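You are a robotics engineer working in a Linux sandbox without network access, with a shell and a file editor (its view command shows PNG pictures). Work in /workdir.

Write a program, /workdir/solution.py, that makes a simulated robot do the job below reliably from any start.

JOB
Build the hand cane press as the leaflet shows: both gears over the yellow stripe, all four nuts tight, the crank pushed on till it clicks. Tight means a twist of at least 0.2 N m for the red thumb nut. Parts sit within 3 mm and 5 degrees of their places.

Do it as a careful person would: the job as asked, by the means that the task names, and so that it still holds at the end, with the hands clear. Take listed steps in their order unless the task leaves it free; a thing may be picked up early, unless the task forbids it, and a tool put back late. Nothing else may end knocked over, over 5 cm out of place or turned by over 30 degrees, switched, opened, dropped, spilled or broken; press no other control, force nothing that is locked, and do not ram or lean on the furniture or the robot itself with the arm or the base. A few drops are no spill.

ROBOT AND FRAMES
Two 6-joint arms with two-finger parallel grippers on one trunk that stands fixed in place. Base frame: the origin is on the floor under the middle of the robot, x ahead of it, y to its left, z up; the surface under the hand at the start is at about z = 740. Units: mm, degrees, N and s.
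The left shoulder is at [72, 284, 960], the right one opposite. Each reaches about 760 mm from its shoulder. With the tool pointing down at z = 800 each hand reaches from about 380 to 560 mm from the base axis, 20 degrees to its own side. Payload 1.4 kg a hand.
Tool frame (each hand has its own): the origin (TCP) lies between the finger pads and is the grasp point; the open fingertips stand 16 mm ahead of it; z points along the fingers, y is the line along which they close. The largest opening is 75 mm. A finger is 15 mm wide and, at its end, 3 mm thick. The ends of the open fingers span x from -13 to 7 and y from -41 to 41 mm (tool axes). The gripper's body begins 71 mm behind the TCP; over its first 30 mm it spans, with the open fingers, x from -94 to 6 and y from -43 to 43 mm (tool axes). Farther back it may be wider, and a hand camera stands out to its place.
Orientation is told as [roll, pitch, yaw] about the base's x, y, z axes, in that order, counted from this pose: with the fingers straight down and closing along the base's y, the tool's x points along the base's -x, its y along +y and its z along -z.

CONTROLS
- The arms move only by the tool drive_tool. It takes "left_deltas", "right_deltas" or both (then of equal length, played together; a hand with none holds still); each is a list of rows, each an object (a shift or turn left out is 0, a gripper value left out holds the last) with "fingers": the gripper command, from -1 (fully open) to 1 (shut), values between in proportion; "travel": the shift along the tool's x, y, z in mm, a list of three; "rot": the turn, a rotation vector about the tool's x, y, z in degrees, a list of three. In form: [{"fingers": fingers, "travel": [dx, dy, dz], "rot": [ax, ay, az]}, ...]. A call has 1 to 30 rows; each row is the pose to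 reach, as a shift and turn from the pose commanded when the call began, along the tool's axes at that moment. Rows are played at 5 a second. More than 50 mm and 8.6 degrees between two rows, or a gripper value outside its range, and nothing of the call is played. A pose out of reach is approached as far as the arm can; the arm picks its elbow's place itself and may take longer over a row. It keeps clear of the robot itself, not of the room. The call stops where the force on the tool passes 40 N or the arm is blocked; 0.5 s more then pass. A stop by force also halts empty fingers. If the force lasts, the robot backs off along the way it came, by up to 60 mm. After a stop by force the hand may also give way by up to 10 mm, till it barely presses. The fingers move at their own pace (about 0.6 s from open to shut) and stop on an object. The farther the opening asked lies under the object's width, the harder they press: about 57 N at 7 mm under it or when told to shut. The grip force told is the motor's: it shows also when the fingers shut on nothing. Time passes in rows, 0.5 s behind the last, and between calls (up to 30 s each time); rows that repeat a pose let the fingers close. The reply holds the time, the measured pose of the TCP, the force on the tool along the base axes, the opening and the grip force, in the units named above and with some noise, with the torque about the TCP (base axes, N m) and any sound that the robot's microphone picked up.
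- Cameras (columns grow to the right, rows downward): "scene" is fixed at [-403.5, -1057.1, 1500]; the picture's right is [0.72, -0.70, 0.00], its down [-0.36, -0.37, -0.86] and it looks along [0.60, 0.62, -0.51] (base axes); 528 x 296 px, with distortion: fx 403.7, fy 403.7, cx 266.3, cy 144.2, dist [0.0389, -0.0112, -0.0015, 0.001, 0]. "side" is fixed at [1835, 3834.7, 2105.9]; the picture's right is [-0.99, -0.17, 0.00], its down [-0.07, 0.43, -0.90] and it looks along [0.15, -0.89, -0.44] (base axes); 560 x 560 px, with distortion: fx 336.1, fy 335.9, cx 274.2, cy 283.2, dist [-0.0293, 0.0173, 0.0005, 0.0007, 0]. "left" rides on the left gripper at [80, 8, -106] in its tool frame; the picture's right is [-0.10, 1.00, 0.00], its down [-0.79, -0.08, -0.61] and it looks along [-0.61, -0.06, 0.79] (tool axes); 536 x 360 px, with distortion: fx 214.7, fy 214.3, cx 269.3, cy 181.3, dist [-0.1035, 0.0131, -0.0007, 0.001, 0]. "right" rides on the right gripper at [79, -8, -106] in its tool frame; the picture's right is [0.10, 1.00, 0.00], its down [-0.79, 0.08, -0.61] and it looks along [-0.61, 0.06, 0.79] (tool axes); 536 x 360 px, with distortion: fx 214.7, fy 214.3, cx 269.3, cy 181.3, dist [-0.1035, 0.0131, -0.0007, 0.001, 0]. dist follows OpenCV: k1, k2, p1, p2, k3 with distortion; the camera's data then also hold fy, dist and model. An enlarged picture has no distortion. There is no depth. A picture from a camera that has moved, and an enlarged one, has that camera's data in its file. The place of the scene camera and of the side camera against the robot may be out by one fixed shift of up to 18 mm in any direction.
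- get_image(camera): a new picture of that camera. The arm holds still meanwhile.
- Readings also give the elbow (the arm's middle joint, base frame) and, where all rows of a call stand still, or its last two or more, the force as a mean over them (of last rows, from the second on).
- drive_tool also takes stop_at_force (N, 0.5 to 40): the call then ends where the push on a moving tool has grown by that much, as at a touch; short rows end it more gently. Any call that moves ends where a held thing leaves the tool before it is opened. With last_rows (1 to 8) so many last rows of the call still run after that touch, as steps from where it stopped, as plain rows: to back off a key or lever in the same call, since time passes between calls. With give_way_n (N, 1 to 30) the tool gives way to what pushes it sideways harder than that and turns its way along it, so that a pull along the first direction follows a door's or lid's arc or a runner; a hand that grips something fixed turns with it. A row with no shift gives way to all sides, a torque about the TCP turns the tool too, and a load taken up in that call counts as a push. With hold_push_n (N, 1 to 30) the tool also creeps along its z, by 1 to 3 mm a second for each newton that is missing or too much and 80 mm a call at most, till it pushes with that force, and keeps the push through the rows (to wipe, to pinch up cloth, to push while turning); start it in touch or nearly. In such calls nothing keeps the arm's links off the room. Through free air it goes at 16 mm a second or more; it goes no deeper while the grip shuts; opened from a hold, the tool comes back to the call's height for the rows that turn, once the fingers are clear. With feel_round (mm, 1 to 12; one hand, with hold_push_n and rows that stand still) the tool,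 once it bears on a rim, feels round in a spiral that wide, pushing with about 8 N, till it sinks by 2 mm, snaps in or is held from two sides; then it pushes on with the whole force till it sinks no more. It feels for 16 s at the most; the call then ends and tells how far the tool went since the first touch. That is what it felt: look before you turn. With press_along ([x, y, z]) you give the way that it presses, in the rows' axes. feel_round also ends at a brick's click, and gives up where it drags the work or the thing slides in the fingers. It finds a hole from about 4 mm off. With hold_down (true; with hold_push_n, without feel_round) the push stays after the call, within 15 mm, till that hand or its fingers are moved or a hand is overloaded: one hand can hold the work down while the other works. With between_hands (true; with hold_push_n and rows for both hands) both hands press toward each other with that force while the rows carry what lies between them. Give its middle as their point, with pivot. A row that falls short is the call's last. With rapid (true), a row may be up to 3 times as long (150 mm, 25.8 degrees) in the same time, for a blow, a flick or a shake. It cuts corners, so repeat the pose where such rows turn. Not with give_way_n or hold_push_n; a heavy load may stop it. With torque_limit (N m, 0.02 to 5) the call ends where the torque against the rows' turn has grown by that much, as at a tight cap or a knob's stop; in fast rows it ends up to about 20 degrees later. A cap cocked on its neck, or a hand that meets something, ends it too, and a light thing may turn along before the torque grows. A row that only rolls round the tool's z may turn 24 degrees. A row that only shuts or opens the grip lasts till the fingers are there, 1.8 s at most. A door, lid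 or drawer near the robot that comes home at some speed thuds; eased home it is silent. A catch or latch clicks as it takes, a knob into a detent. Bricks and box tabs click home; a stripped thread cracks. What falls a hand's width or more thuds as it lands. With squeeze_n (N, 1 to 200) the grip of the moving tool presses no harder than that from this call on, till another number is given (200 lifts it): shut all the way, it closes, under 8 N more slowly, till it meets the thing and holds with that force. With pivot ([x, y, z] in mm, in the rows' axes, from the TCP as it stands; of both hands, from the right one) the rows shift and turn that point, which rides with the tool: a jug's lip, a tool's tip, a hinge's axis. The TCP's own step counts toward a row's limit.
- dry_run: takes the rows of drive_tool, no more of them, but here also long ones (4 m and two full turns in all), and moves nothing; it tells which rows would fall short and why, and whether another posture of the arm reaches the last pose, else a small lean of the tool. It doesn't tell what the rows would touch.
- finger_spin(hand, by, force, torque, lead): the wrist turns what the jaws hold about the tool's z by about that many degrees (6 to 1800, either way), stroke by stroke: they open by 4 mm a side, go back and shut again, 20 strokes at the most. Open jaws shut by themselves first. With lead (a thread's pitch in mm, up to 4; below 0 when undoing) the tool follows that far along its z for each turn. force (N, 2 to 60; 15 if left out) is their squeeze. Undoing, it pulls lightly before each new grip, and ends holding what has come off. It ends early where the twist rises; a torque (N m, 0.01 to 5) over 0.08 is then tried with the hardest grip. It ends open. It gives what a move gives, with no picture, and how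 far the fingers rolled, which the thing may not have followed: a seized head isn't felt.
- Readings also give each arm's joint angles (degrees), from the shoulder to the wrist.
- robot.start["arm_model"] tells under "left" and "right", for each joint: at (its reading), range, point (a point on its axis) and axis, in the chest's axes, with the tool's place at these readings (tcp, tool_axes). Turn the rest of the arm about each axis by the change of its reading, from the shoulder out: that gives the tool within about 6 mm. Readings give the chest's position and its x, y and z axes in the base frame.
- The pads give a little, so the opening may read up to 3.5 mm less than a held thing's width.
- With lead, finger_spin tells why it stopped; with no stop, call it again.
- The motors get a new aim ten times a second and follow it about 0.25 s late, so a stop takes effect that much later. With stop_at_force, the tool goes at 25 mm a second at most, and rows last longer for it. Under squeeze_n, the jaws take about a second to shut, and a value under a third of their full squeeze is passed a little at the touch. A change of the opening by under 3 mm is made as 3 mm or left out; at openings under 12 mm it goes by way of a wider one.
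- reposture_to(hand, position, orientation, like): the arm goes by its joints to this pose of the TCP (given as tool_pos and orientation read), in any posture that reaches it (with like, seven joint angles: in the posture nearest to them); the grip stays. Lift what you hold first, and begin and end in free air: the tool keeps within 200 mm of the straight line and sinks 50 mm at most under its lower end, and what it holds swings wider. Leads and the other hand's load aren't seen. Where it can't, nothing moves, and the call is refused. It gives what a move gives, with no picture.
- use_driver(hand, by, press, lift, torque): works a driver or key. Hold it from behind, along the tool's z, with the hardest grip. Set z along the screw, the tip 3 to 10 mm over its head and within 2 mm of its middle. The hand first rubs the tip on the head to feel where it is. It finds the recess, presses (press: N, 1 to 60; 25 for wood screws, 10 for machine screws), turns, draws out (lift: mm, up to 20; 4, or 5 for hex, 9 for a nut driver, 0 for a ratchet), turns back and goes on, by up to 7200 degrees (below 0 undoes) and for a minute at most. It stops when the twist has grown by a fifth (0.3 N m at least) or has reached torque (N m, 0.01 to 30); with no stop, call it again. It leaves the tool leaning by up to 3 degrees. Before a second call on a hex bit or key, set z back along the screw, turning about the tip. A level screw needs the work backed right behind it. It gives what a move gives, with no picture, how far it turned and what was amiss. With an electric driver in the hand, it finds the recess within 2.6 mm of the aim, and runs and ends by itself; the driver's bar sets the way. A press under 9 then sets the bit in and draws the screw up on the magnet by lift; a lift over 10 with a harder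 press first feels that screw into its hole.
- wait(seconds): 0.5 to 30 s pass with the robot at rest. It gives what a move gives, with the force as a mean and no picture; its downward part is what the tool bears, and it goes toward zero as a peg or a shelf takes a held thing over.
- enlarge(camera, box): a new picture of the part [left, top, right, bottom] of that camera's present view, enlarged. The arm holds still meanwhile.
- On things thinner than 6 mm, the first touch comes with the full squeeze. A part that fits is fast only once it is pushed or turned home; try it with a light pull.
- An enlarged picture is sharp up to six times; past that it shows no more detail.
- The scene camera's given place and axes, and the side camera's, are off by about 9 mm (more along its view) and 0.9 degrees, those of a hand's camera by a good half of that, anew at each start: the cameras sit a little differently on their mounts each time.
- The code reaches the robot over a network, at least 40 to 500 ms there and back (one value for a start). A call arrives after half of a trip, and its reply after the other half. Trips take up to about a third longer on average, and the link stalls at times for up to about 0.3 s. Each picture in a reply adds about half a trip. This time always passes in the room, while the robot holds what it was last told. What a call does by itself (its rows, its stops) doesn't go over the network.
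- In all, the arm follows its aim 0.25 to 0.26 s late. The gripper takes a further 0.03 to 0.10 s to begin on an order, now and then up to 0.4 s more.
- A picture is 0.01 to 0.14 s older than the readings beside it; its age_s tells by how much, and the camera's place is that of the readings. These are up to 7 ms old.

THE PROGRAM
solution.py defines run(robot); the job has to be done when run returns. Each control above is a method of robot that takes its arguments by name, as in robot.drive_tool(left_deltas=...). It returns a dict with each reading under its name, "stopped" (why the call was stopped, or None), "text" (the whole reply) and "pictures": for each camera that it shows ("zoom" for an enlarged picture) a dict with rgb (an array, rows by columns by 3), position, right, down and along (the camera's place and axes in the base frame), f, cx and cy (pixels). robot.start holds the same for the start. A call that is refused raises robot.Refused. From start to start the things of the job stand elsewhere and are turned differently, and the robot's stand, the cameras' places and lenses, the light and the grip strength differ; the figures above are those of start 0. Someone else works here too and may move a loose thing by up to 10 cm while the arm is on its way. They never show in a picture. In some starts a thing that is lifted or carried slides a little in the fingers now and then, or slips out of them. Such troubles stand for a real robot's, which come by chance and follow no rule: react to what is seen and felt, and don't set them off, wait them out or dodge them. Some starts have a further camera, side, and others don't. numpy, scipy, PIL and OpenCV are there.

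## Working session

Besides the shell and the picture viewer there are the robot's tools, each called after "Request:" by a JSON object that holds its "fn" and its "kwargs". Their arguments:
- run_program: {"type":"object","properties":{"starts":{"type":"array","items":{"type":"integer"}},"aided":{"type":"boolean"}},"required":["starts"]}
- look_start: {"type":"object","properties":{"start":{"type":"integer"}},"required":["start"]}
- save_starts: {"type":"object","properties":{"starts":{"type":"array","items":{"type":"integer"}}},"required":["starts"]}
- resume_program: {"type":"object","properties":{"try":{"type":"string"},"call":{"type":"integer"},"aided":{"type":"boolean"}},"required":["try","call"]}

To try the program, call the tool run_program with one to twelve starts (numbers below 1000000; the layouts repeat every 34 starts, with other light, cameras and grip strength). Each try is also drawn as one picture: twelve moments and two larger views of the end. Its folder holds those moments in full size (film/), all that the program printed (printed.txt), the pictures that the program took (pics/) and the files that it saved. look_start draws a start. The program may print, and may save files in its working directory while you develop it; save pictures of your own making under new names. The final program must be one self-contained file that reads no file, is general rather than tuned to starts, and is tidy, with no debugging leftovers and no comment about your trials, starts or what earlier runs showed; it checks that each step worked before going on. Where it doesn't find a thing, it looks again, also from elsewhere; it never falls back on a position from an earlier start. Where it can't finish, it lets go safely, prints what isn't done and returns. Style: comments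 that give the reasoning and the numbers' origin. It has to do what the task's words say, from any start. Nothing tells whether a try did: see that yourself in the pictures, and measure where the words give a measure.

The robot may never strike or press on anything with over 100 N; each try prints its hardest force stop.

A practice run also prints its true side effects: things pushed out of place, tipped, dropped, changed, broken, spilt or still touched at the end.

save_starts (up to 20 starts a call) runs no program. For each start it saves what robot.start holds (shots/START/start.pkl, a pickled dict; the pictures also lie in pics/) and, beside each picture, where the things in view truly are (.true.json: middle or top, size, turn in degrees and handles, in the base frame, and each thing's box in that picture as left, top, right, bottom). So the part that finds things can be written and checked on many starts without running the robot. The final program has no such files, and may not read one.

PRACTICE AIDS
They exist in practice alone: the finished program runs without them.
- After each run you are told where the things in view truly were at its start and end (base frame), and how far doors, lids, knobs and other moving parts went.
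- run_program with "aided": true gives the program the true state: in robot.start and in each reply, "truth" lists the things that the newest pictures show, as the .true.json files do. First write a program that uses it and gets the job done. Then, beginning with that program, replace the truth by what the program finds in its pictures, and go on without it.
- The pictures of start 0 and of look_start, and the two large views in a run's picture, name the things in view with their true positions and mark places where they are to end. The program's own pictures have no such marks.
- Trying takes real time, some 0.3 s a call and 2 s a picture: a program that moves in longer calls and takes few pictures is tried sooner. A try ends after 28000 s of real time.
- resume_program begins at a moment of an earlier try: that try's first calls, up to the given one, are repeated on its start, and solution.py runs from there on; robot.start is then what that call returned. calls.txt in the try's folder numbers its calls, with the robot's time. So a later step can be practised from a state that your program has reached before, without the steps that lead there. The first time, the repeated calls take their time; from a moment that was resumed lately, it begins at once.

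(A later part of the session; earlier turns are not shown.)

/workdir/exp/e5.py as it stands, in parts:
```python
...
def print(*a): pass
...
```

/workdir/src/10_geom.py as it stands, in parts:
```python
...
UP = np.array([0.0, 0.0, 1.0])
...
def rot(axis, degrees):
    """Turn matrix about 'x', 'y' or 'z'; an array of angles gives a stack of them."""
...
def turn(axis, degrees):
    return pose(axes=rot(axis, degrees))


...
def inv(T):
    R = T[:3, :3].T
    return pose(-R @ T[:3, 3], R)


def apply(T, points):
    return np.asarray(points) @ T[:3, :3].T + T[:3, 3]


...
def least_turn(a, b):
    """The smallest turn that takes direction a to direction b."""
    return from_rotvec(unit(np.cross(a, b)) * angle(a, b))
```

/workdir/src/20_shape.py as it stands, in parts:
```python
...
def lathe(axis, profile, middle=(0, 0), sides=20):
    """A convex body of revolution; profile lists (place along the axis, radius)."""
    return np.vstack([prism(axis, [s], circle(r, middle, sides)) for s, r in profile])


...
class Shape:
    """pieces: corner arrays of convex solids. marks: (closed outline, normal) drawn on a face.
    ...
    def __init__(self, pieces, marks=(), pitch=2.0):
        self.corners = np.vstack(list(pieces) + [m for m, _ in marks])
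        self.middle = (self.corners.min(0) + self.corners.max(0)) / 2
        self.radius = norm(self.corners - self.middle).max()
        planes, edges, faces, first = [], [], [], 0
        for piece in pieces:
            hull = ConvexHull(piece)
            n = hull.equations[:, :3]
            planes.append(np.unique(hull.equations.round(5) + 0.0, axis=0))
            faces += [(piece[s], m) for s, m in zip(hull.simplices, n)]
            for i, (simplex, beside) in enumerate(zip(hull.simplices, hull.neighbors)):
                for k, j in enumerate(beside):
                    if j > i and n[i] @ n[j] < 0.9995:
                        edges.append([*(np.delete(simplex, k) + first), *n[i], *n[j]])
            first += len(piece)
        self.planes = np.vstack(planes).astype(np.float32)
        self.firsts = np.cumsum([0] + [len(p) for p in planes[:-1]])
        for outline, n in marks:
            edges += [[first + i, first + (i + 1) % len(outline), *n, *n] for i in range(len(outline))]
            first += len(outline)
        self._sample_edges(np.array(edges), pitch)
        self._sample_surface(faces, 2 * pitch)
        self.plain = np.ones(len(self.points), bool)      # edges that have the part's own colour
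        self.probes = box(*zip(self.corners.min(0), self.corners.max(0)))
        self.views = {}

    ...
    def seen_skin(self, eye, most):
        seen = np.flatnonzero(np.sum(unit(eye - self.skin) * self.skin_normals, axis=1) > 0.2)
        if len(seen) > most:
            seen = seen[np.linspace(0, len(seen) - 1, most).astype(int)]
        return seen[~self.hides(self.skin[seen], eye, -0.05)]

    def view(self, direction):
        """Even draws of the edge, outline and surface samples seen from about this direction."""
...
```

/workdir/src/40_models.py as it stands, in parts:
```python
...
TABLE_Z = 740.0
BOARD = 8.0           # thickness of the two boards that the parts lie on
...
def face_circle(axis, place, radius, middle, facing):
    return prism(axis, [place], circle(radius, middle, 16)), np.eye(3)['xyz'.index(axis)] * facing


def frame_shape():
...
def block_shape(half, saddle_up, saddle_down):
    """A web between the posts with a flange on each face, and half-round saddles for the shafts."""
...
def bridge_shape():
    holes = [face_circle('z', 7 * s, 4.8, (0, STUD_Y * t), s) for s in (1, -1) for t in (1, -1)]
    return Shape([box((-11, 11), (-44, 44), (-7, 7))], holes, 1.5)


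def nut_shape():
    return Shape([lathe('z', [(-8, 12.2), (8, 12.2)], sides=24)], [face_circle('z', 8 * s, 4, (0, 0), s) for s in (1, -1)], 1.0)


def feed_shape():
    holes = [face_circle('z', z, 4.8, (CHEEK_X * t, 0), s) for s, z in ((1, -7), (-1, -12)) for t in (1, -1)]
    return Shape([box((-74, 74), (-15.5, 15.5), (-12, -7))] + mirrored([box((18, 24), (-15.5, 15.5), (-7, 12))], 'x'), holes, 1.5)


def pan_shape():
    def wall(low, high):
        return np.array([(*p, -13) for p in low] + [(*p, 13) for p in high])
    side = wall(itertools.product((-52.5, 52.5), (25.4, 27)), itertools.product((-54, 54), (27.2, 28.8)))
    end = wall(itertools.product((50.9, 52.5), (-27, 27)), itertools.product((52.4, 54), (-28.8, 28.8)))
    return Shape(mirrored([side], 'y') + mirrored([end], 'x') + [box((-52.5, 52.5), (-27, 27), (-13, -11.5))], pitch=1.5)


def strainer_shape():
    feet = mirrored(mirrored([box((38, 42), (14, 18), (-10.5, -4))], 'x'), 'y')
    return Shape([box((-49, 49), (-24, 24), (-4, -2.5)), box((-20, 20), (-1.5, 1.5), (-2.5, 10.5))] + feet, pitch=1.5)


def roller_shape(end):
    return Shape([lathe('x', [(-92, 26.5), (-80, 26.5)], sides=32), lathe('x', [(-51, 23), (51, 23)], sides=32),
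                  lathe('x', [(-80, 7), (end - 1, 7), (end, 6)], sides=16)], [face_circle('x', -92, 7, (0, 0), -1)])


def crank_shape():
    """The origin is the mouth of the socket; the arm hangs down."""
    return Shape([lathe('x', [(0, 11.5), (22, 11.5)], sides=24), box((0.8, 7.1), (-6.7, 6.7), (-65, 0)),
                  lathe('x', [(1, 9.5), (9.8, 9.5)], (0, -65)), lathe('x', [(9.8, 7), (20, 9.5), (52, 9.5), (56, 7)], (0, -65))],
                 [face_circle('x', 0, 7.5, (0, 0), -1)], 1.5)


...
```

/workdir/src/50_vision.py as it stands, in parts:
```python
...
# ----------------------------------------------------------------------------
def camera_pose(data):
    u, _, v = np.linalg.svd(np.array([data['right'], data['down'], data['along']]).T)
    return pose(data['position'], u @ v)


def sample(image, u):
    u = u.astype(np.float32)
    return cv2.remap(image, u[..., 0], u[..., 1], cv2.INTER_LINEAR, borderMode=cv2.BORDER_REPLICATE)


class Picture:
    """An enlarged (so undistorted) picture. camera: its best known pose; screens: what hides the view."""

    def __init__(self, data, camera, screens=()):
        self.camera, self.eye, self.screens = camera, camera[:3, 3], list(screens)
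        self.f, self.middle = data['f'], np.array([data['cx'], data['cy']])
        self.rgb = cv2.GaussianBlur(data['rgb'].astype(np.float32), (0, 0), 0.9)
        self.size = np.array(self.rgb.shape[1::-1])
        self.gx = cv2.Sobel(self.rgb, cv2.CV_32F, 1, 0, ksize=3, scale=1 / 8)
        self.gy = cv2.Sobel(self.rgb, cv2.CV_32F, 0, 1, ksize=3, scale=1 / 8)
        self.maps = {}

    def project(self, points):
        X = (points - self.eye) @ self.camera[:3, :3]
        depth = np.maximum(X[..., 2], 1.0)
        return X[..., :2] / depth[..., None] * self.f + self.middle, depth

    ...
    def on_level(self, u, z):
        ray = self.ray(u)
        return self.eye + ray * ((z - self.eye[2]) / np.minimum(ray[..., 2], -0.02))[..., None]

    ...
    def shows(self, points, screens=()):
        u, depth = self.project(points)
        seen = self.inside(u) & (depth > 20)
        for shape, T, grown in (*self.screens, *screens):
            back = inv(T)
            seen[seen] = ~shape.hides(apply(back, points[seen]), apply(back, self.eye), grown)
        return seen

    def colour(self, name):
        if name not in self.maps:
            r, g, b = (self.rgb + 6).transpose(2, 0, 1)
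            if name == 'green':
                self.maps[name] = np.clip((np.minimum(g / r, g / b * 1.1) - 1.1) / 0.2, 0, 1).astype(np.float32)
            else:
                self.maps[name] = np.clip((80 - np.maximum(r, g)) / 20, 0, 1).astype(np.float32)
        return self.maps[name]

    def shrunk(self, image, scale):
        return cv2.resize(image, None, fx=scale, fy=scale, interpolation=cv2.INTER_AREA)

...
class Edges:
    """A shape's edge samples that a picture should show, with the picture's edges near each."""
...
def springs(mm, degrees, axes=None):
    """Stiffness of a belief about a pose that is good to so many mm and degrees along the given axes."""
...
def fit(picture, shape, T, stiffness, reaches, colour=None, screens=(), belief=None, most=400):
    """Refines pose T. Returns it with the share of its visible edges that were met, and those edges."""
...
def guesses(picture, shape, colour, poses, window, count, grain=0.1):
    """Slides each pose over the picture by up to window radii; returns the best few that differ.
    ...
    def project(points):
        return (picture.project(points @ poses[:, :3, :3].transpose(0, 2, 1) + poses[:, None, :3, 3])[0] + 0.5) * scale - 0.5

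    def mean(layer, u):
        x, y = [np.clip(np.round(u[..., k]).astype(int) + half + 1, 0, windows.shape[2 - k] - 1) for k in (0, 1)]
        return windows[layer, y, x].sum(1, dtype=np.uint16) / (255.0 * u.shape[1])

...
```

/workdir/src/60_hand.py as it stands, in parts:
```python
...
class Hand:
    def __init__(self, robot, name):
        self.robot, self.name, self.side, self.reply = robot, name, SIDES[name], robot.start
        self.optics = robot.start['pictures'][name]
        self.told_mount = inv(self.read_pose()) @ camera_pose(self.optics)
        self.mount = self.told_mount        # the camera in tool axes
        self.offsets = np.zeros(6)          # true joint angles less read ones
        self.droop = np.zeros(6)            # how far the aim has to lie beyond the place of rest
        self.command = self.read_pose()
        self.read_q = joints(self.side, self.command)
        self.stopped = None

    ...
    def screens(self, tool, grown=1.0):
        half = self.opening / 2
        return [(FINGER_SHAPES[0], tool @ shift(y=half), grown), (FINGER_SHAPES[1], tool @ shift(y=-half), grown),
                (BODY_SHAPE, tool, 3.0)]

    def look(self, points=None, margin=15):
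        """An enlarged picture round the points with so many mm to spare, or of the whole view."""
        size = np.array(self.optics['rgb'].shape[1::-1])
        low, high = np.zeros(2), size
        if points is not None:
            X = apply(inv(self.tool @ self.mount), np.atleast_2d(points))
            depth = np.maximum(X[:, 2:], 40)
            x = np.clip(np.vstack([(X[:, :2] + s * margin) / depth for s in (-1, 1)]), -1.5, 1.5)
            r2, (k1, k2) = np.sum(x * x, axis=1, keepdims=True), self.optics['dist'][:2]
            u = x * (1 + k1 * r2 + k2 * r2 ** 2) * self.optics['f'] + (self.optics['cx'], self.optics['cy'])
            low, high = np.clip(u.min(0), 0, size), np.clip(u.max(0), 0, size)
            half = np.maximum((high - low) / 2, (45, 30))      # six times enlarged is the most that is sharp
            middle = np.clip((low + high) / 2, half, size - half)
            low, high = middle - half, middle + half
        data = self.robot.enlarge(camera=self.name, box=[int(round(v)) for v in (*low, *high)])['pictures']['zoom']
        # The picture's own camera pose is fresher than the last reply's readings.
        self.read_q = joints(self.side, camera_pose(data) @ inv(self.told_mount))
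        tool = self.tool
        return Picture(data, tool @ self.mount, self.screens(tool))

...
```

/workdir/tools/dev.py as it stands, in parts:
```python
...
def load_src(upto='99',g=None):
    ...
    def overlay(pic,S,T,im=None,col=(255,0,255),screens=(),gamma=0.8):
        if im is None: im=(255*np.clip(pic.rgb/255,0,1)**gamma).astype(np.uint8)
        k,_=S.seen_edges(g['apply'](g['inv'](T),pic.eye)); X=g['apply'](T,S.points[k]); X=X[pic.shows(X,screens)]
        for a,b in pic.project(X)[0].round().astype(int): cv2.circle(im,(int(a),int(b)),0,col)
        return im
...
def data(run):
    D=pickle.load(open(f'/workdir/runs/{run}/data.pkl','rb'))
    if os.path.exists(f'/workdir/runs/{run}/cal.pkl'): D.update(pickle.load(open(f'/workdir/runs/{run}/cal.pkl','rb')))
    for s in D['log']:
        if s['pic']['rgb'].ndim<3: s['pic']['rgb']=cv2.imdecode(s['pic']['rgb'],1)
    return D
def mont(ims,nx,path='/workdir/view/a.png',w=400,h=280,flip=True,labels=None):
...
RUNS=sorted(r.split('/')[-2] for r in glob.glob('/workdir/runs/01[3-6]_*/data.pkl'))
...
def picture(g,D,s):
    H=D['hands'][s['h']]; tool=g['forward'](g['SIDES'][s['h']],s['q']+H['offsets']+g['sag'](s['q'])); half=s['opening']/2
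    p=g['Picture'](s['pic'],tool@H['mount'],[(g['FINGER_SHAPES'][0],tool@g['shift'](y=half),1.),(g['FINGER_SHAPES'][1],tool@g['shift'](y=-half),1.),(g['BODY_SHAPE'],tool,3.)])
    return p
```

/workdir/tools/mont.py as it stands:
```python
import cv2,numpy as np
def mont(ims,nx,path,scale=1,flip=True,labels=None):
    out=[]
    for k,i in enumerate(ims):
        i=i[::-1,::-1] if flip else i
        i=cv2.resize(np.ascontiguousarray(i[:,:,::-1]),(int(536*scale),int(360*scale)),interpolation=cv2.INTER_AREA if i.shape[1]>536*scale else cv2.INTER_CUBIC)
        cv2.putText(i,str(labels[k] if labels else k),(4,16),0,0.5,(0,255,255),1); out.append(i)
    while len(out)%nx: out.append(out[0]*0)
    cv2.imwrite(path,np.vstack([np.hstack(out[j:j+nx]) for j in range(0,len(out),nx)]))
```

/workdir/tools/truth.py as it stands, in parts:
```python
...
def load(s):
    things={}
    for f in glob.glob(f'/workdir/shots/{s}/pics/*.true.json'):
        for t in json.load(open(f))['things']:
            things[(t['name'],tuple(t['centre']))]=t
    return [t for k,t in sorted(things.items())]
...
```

```bash
cd /workdir; python3 - <<'E'
import cv2,numpy as np
ims=[cv2.imread(f'runs/010_start1/pics/{n}_zoom.png')[::-1,::-1] for n in (286,290,295,299)]
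cv2.imwrite('view/a.png',np.vstack([np.hstack(ims[:2]),np.hstack(ims[2:])]))
E
```

```text
(no output)
```

View /workdir/view/a.png

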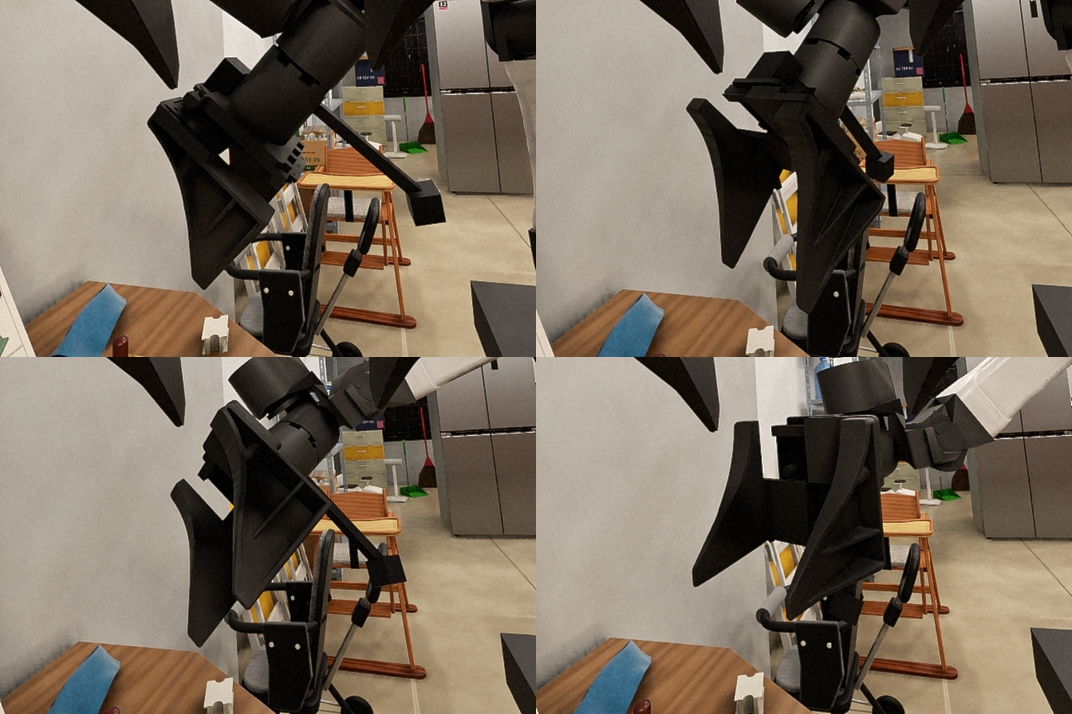

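```bash
cd /workdir; python3 - <<'E'
import re
s=open('src/50_vision.py').read()
a=s.index("    def colour(self, name):"); b=s.index("    def shrunk(")
s=s[:a]+'''    def colour(self, name):
        """How well each pixel suits a colour, from 0 to 1."""
        if name not in self.maps:
            r, g, b = (self.rgb * self.gains + 6).astype(np.float32).transpose(2, 0, 1)
            self.maps[name] = COLOURS[name](np.log(r / g), np.log(g / b), np.maximum(r, g))
        return self.maps[name]

'''+s[b:]
s=s.replace('''    def __init__(self, data, camera, screens=()):
        self.camera, self.eye, self.screens = camera, camera[:3, 3], list(screens)''','''    def __init__(self, data, camera, screens, gains):
        self.camera, self.eye, self.screens, self.gains = camera, camera[:3, 3], list(screens), gains''')
s=s.replace('''def camera_pose(data):''','''def ramp(value, zero, one):
    return np.clip((value - zero) / (one - zero), 0, 1)


# Each camera's gains are set so that the table top shows as TABLE_RGB. Colours are then told by
# x = log(red / green), y = log(green / blue) and brightness v; wood has x 0.1 to 0.4, y 0.25 to 0.65.
TABLE_RGB = np.array([160.0, 117, 80])
COLOURS = {
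    'green': lambda x, y, v: ramp(x, -0.1, -0.3) * ramp(y, 0.0, 0.15),
    'red': lambda x, y, v: ramp(x - 0.3 * y, 0.5, 0.75),
    'brass': lambda x, y, v: ramp(y, 0.62, 0.8) * ramp(x, 0.1, 0.2) * ramp(x, 1.0, 0.8),
    'yellow': lambda x, y, v: ramp(y, 0.62, 0.8) * ramp(x - 0.1 * y, 0.18, 0.08),
    'grey': lambda x, y, v: ramp(np.abs(y), 0.28, 0.16) * ramp(np.abs(x), 0.25, 0.15),
    'white': lambda x, y, v: COLOURS['grey'](x, y, v) * ramp(v, 80, 130),
    'dark': lambda x, y, v: ramp(v, 90, 65) * ramp(y, 0.75, 0.6) * ramp(np.abs(x - 0.2), 0.5, 0.35),
    'grey or dark': lambda x, y, v: np.maximum(COLOURS['grey'](x, y, v), COLOURS['dark'](x, y, v)),
    'green or red': lambda x, y, v: np.maximum(COLOURS['green'](x, y, v), COLOURS['red'](x, y, v)),
    'wood': lambda x, y, v: ramp(np.abs(y - 0.46), 0.28, 0.2) * ramp(np.abs(x - 0.27), 0.26, 0.2) * ramp(v, 55, 75),
    'board': lambda x, y, v: COLOURS['wood'](x, y, v) * ramp(y - 1.8 * x, -0.04, 0.04),
}


def camera_pose(data):''')
open('src/50_vision.py','w').write(s)
s=open('src/60_hand.py').read()
s=s.replace("return Picture(data, tool @ self.mount, self.screens(tool))","return Picture(data, tool @ self.mount, self.screens(tool), self.gains)")
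s=s.replace("        self.offsets = np.zeros(6)  ","        self.gains = np.ones(3)             # the camera's colour correction\n        self.offsets = np.zeros(6)  ")
open('src/60_hand.py','w').write(s)
s=open('tools/dev.py').read()
s=s.replace("(g['BODY_SHAPE'],tool,3.)])\n    return p","""(g['BODY_SHAPE'],tool,3.)],H.get('gains',np.ones(3)))
    return p
def gains(g,D):
    for h,H in D['hands'].items():
        s=[s for s in D['log'] if s['h']==h and s['tag']=='survey'][0]; p=picture(g,D,s)
        P=g['apply'](D['F'],g['box'](np.arange(-60,61,10),np.arange(-200,-94,10),[0])); P=P[p.shows(P)]
        m=np.median(g['sample'](p.rgb,p.project(P)[0][None])[0],0)
        H['gains']=g['TABLE_RGB']/m if m.max()<240 else np.full(3,g['TABLE_RGB'][1]/m[1])
    return D""")
open('tools/dev.py','w').write(s)
E
cat > /tmp/v.py <<'E'
import sys; sys.path.insert(0,'/workdir/tools')
from dev import *
load_src('60',globals())
ims=[];lab=[]
pal=dict(green=(0,255,0),red=(255,0,0),brass=(255,128,0),yellow=(255,255,0),grey=(128,128,255),white=(127,127,0),dark=(160,0,160),wood=(60,40,20),board=(0,50,50))
for r,ks in [('014_start2',(1,3,6,8)),('014_start20',(1,3,6,8)),('014_start21',(1,3,6,8))]:
    D=gains(globals(),data(r)); S=[s for s in D['log'] if s['tag']=='survey']; print([H['gains'] for H in D['hands'].values()])
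    for k in ks:
        p=picture(globals(),D,S[k]); ims.append(S[k]['pic']['rgb']); ims.append(np.clip(sum(p.colour(n)[...,None]*c for n,c in pal.items()),0,255).astype(np.uint8))
mont(ims,4,w=400,h=266)
E
python3 /tmp/v.py
```

```text
[array([0.79, 0.76, 0.8 ]), array([0.91, 0.93, 0.96])]
[array([0.46, 0.46, 0.46]), array([0.95, 0.98, 0.97])]
[array([0.9 , 0.8 , 0.74]), array([1.01, 0.93, 0.86])]
```

View /workdir/view/a.png

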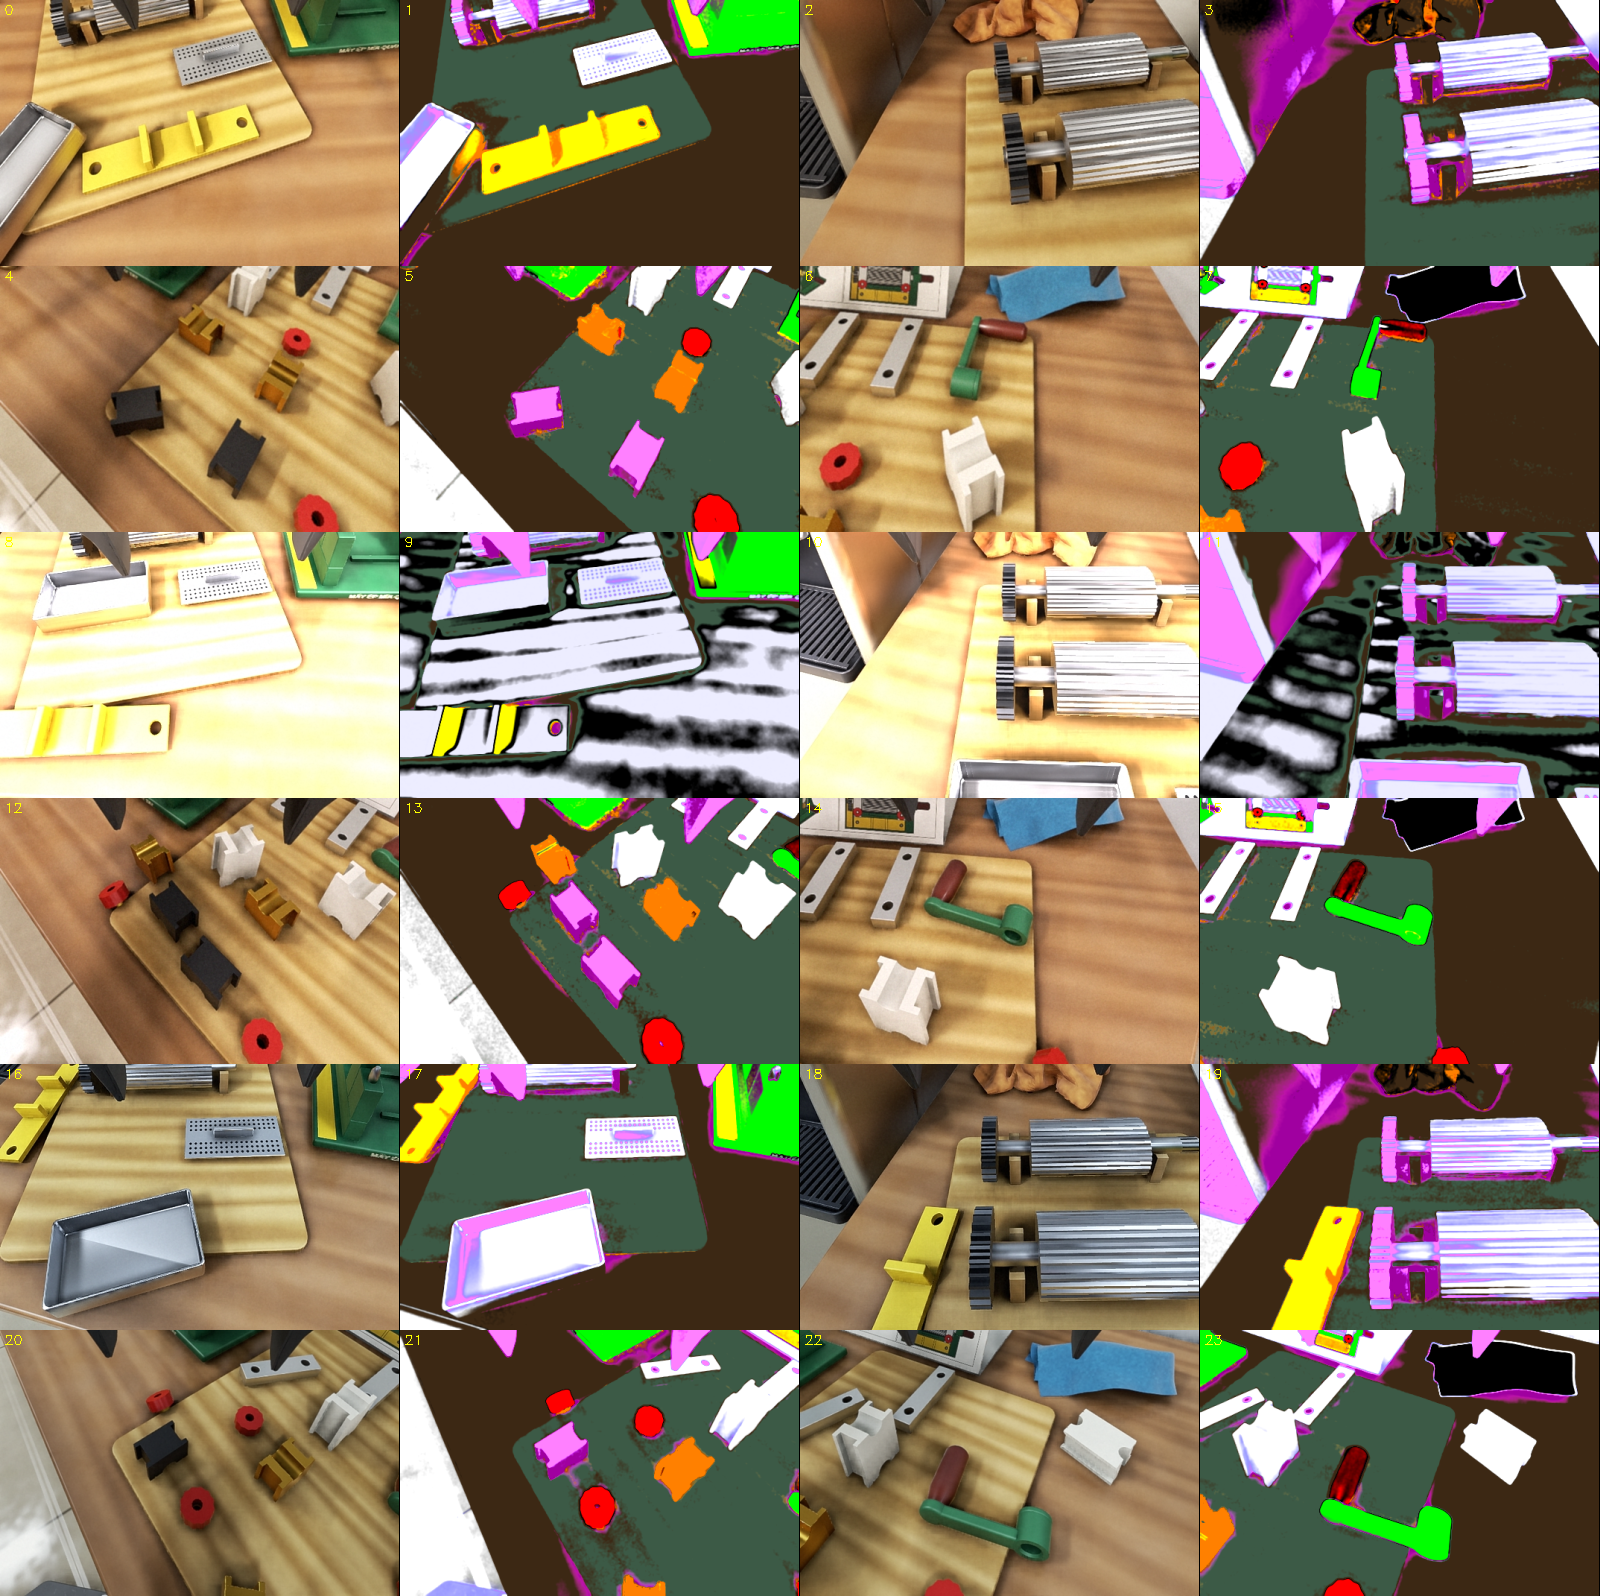

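```bash
cd /workdir; python3 - <<'E'
s=open('src/40_models.py').read()
a=s.index("def nut_shape"); b=s.index("def feed_shape")
s=s[:a]+'''def nut_shape():
    """A red knurled body on a brass boss."""
    shape = Shape([lathe('z', [(-4, 12.2), (8, 12.2)], sides=24), lathe('z', [(-8, 7), (-4, 7)], sides=16)],
                  [face_circle('z', 8 * s, 4, (0, 0), s) for s in (1, -1)], 1.0)
    shape.plain = shape.points[:, 2] > -4.1
    return shape


'''+s[b:]
open('src/40_models.py','w').write(s)
E
cat > src/70_kinds.py <<'E'
# ----------------------------------------------------------------------------
# The kinds of part: how they look, how they may lie, and how to hold them
# ----------------------------------------------------------------------------
X_AXIS, Y_AXIS = np.eye(3)[:2]
HALF_TURN = [np.eye(4), turn('z', 180)]
ANY_SIDE_UP = HALF_TURN + [turn('x', 180), turn('y', 180)]


def all_round(axis):
    return [turn(axis, a) for a in range(0, 360, 15)]


class Kind:
    """twins: the turns that leave the part as it was. ups: its directions that point up when it rests flat."""

    def __init__(self, name, count, shape, colour, twins, ups):
        self.name, self.count, self.shape, self.colour, self.twins = name, count, shape, colour, np.array(twins)
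        self.rests = [least_turn(np.array(up) + 1e-6, UP) for up in ups]
        self.flat = self.distinct([rot('z', a) @ R for R in self.rests for a in range(0, 360, 6)], 4)
        self.tilted = None

    def distinct(self, turns, degrees):
        """Thins out a list of turns, so that no two, twins counted, lie closer than so many degrees."""
        kept = turns[0][None]
        for R in turns[1:]:
            traces = (R @ self.twins[:, :3, :3]).reshape(-1, 9) @ kept.reshape(-1, 9).T
            if traces.max() < 1 + 2 * np.cos(np.radians(degrees + 7.5 * (len(self.twins) > 4))):
                kept = np.concatenate([kept, R[None]])
        return kept

    def any_way(self):
        """Turns that cover all the ways in which it might lean."""
        if self.tilted is None:
            slim = self.shape.radius > 45      # a long part leans by little, but its heading matters more
            leans = [rot('x', a) @ rot('y', b) for a in (-16, 0, 16) for b in (-8, 0, 8)]
            turns = ([R @ lean for R in self.flat for lean in leans] if slim else
                     list(Rotation.random(3000, random_state=0).as_matrix()))
            self.tilted = self.distinct(turns, 6 if slim else 15)
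        return self.tilted

    def lowest(self, R):
        """The height of its lowest point above its origin, for a turn or a stack of them."""
        return (R[..., 2, :] @ self.shape.corners.T).min(-1)


PAN = Kind('pan', 1, pan_shape(), 'grey', HALF_TURN, [UP, -UP, Y_AXIS])
STRAINER = Kind('strainer', 1, strainer_shape(), 'grey', HALF_TURN, [UP])
BRASS = Kind('brass block', 2, block_shape(14, 1, 0), 'brass', HALF_TURN, [UP, -UP, X_AXIS, Y_AXIS])
WHITE = Kind('white block', 2, block_shape(27, 1, 1), 'white', ANY_SIDE_UP, [UP, X_AXIS, Y_AXIS])
BLACK = Kind('black block', 2, block_shape(13, 0, 1), 'dark', HALF_TURN, [UP, -UP, X_AXIS, Y_AXIS])
SHORT = Kind('short roller', 1, roller_shape(80), 'grey or dark', all_round('x'), [UP])
LONG = Kind('long roller', 1, roller_shape(105), 'grey or dark', all_round('x'), [UP])
BRIDGE = Kind('bridge', 2, bridge_shape(), 'grey', ANY_SIDE_UP, [UP, X_AXIS])
NUT = Kind('nut', 4, nut_shape(), 'red', all_round('z'), [UP, -UP, X_AXIS])
FEED = Kind('feed plate', 1, feed_shape(), 'yellow', HALF_TURN, [UP, -UP, Y_AXIS])
CRANK = Kind('crank', 1, crank_shape(), 'green or red', [np.eye(4)], [X_AXIS, Y_AXIS, -Y_AXIS])
KINDS = [FEED, CRANK, NUT, BRASS, LONG, SHORT, PAN, STRAINER, WHITE, BRIDGE, BLACK]      # the plainest to see first
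FRAME = frame_shape()


E
cat > src/75_find.py <<'E'
# ----------------------------------------------------------------------------
# Recognising parts in a picture
# ----------------------------------------------------------------------------
def likeness(picture, kind, T, screens=()):
    """How well the picture bears out a part at pose T, from 0 to 1, and the share of it that is in view."""
    edges = Edges(picture, kind.shape, T, 3, kind.colour, screens)
    skin = apply(T, kind.shape.skin[kind.shape.seen_skin(apply(inv(T), picture.eye), 150)])
    skin = skin[picture.shows(skin, screens)]
    if edges.count < 20 or len(skin) < 10:
        return 0.0, 0.0
    met = (edges.weight * np.exp(-0.5 * (edges.offset / 1.2) ** 2)).sum(1)
    met = met / (met + 0.1)
    tint = sample(picture.colour(kind.colour), picture.project(skin)[0][None]).mean()
    return (met.mean() + met[edges.outline].sum() / (edges.outline.sum() + 1)) / 2 * (0.4 + 0.6 * tint), edges.share


def refine(picture, kind, T, stiffness, mm, screens=(), belief=None):
    """Fits a part whose edges may lie so many mm off in the picture."""
    reach = mm * picture.f / picture.project(apply(T, kind.shape.middle))[1]
    reaches = np.geomspace(max(reach, 4), 3, 3 + (reach > 12)).astype(int)
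    return fit(picture, kind.shape, T, stiffness, reaches, kind.colour, screens, belief, 200)[0]


def recognise(picture, kind, pixel, screens=()):
    """The best (likeness, pose) for a part of this kind that lies on the table at about this pixel."""
    shape, best = kind.shape, (0.0, None)
    foot = TABLE_Z + (13 if kind in (SHORT, LONG) else BOARD / 2)      # rollers lie in cradles
    for leaning in (False, True):
        turns = kind.any_way() if leaning else kind.flat
        middles = turns @ shape.middle
        poses = np.tile(np.eye(4), (len(turns), 1, 1))
        poses[:, :3, :3] = turns
        poses[:, :3, 3] = picture.on_level(np.tile(pixel, (len(turns), 1)), foot - kind.lowest(turns) + middles[:, 2]) - middles
        for T in guesses(picture, shape, kind.colour, poses, 0.5, 8 if leaning else 4, 0.08):
            T[:3, 3] += (picture.eye - T[:3, 3]) * (foot - kind.lowest(T[:3, :3]) - T[2, 3]) / (picture.eye - T[:3, 3])[2]
            T = refine(picture, kind, T, springs((10, 10, 4), 10 if leaning else (1, 1, 10)), 0.1 * shape.radius + 2, screens)
            score, share = likeness(picture, kind, T, screens)
            # Most parts lie flat and the right way up; a part that is mostly hidden proves little.
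            score *= min(1, 0.3 + share) * (1 - 0.04 * leaning - 0.03 * ((T @ kind.twins)[:, 2, 2].max() < 0.5))
            if score > best[0]:
                best = (score, T)
        if best[0] > 0.78 or best[0] < 0.25:
            break
    return best


def outline_mask(picture, shape, T):
    mask = np.zeros(picture.size[::-1], np.uint8)
    for piece in shape.pieces:
        u, depth = picture.project(apply(T, piece))
        if depth.min() > 20:
            cv2.fillConvexPoly(mask, cv2.convexHull(np.clip(u, -5000, 5000).round().astype(np.int32)), 1)
    return cv2.dilate(mask, np.ones((5, 5))) > 0


def spots(picture, kind, zone, most):
    """Pixels in the zone (a mask) round which there is enough of the kind's colour to be such a part."""
    scale = 0.25
    tint = picture.shrunk(picture.colour(kind.colour) * zone, scale)
    rows, columns = np.indices(tint.shape)
    pixels = (np.dstack([columns, rows]) + 0.5) / scale - 0.5
    per_mm = scale * picture.f / picture.project(picture.on_level(pixels, TABLE_Z + 20))[1]
    sides = np.sort(np.ptp(kind.shape.corners, axis=0))
    sigma = 0.5 * kind.shape.radius * np.median(per_mm)
    # The colour's area within a Gaussian window, against that of the part's smallest face.
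    area = cv2.GaussianBlur(tint / per_mm ** 2, (0, 0), sigma, borderType=cv2.BORDER_CONSTANT) * 2 * np.pi * sigma ** 2
    found = []
    while len(found) < most and area.max() > 0.3 * sides[0] * sides[1]:
        at = np.unravel_index(area.argmax(), area.shape)
        found.append(pixels[at])
        area[np.hypot(rows - at[0], columns - at[1]) < 1.1 * kind.shape.radius * per_mm[at]] = 0
    return found


E
sed -i 's/        self.corners = np.vstack(list(pieces) + \[m for m, _ in marks\])/        self.pieces, self.corners = pieces, np.vstack(list(pieces) + [m for m, _ in marks])/' src/20_shape.py
cat > /tmp/r.py <<'E'
import sys; sys.path.insert(0,'/workdir/tools')
from dev import *
t=time.time(); load_src('75',globals()); print('load',time.time()-t)
t=time.time(); print([(k.name,len(k.flat),len(k.any_way())) for k in KINDS],time.time()-t)
ims=[]
for r in sys.argv[1:]:
    D=gains(globals(),data(r)); F=D['F']; t=time.time()
    for s in D['log']:
        if s['tag']!='survey': continue
        p=picture(globals(),D,s); im=s['pic']['rgb'].copy()
        G=apply(inv(F),p.on_level(np.dstack(np.indices(p.size[::-1])[::-1]),TABLE_Z+15))
        zone=(np.abs(G[...,0])<520)&(G[...,1]>-280)&(G[...,1]<np.where(G[...,0]<-150,180,115))&~outline_mask(p,FRAME,F)
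        for sh,T,_ in p.screens: zone&=~outline_mask(p,sh,T)
        screens=[(FRAME,F,2.)]; txt=[]
        for kind in KINDS:
            for u in spots(p,kind,zone,kind.count+1):
                sc,T=recognise(p,kind,u,screens)
                if sc>0.4:
                    overlay(p,kind.shape,T,im,(255,0,255) if sc>0.6 else (0,255,255),screens); txt.append((kind.name[:5]+'%d'%(sc*100),p.project(T[:3,3])[0]))
                if sc>0.6: zone&=~outline_mask(p,kind.shape,T)
        im=im[::-1,::-1].copy()
        for a,u in txt: cv2.putText(im,a,tuple((p.size-u+np.random.randint(-15,15,2)).astype(int).tolist()),0,0.5,(0,0,255),2)
        ims.append(im)
    print(r,time.time()-t)
mont(ims,4,w=480,h=320,flip=False)
E
python3 /tmp/r.py 014_start2 014_start21
```

```text
load 0.4109690189361572
[('feed plate', 120, 491), ('crank', 180, 282), ('nut', 32, 53), ('brass block', 180, 795), ('long roller', 30, 37), ('short roller', 30, 37), ('pan', 120, 491), ('strainer', 30, 138), ('white block', 90, 479), ('bridge', 60, 189), ('black block', 180, 795)] 0.15716838836669922
014_start2 30.190908670425415
014_start21 30.349989414215088
```

View /workdir/view/a.png

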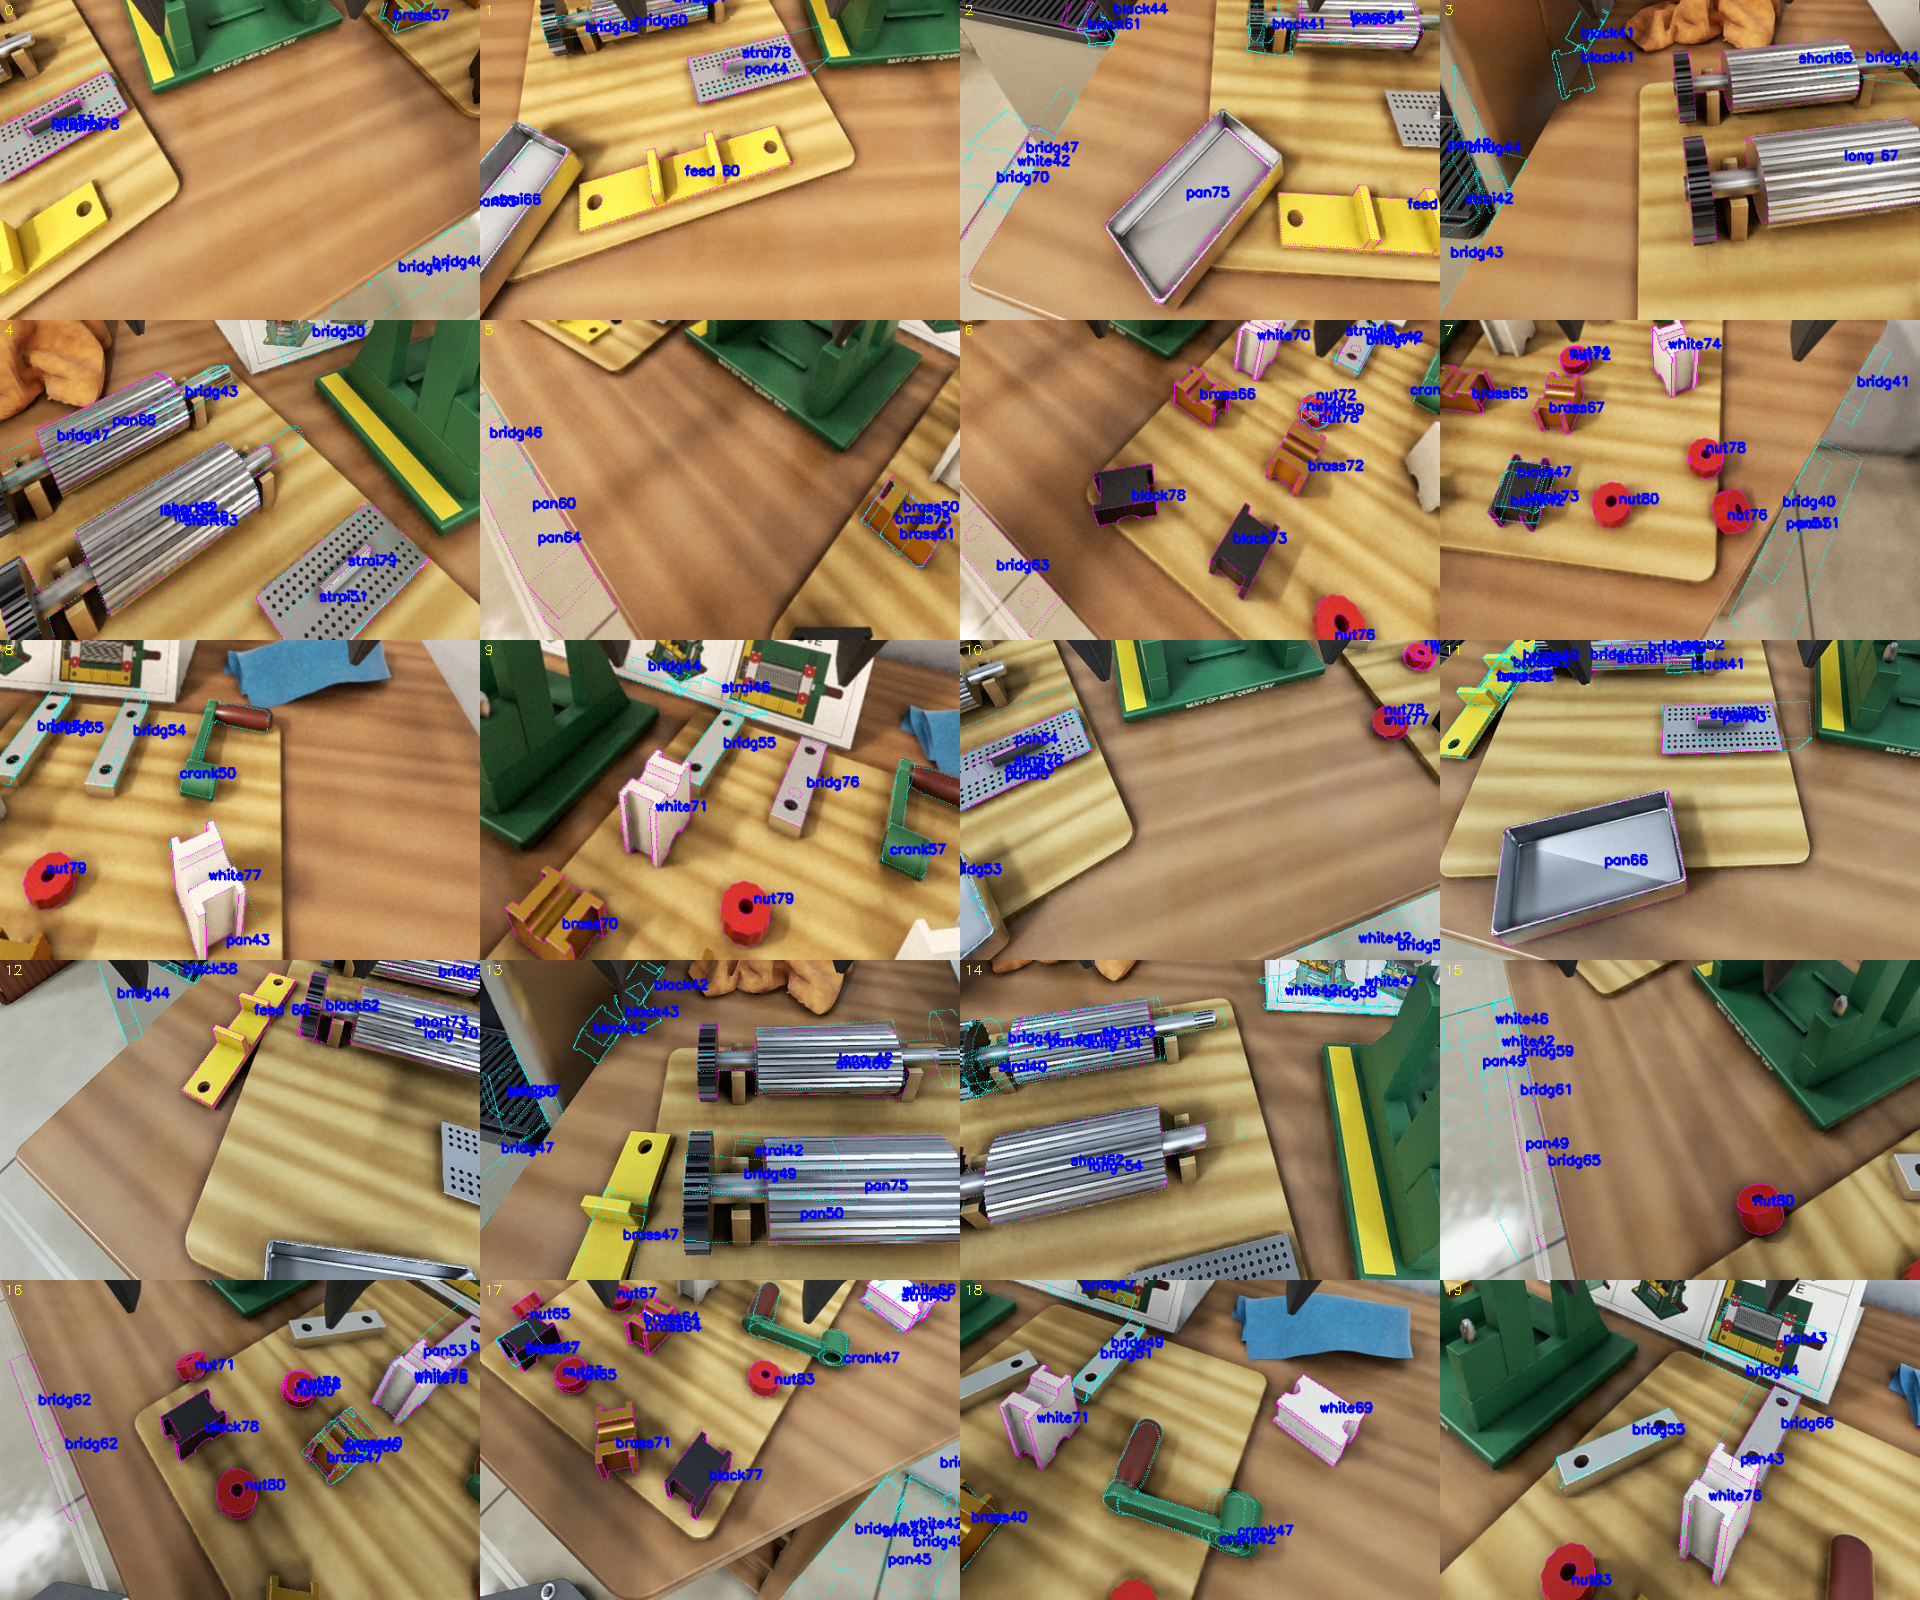

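```bash
cd /workdir; cat > /tmp/pv.py <<'E'
import sys; sys.path.insert(0,'/workdir/tools')
from dev import *
load_src('75',globals())
NAME={'brass':BRASS,'white':WHITE,'black':BLACK,'clamp':BRIDGE,'red':NUT,'feed':FEED,'juice':PAN,'pulp':STRAINER,'short-shafted':SHORT,'long-shafted':LONG,'press':CRANK}
out=[]
for r in RUNS:
    D=gains(globals(),data(r)); F=D['F']
    for i,s in enumerate(D['log']):
        if s['tag']!='part' or (r.endswith('t20') and s['h']=='left'): continue
        kind=NAME[s['true']['name'].split()[0]]; p=picture(globals(),D,s); c=s['true']['centre']
        u=p.project(np.array(c,float))[0] if c is not None else p.size/2
        if kind is CRANK:
            m=p.colour('green or red'); yy,xx=np.nonzero(m>.5); u=np.array([xx.mean(),yy.mean()]) if len(xx) else u
        sc,T=recognise(p,kind,u,[(FRAME,F,2.)])
        if T is not None: out.append((kind.name,r,i,sc,T,c,likeness(p,kind,T)[1]))
pickle.dump(out,open('/tmp/pv.pkl','wb'))
for k in KINDS:
    o=[x for x in out if x[0]==k.name]; print(k.name,len(o),np.percentile([x[3] for x in o],[5,25,50,75,95]))
E
time python3 /tmp/pv.py
```

```text
feed plate 20 [0.56 0.59 0.69 0.74 0.78]
crank 26 [0.19 0.34 0.39 0.49 0.58]
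nut 84 [0.17 0.64 0.71 0.77 0.8 ]
brass block 54 [0.58 0.68 0.73 0.75 0.79]
long roller 26 [0.54 0.58 0.62 0.64 0.66]
short roller 27 [0.55 0.58 0.63 0.64 0.67]
pan 19 [0.54 0.59 0.62 0.69 0.79]
strainer 26 [0.75 0.77 0.8  0.81 0.84]
white block 55 [0.23 0.7  0.74 0.76 0.79]
bridge 40 [0.46 0.49 0.52 0.68 0.75]
black block 44 [0.62 0.7  0.76 0.8  0.83]
real	1m23.293s
user	1m21.758s
sys	0m0.411s
```

```bash
cd /workdir; cat > /tmp/pv2.py <<'E'
import sys; sys.path.insert(0,'/workdir/tools')
from dev import *
load_src('75',globals())
out=pickle.load(open('/tmp/pv.pkl','rb')); DD={r:gains(globals(),data(r)) for r in RUNS}
K={k.name:k for k in KINDS}; ims=[];lab=[]
for n,cnt in (('crank',6),('bridge',3),('long roller',2),('short roller',1),('pan',2),('feed plate',2)):
    o=sorted([x for x in out if x[0]==n and x[6]>.8],key=lambda x:-x[3]); o=o[:int(len(o)*.8)]
    for x in [o[i] for i in np.linspace(0,len(o)-1,cnt).astype(int)]:
        D=DD[x[1]]; p=picture(globals(),D,D['log'][x[2]]); ims.append(overlay(p,K[n].shape,x[4])); lab.append(f'{x[1][4:]} {x[3]:.2f} z{x[4][2,3]+K[n].lowest(x[4][:3,:3]):.1f}')
mont(ims,4,w=500,h=333,labels=lab)
E
python3 /tmp/pv2.py
```

```text
(no output)
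```

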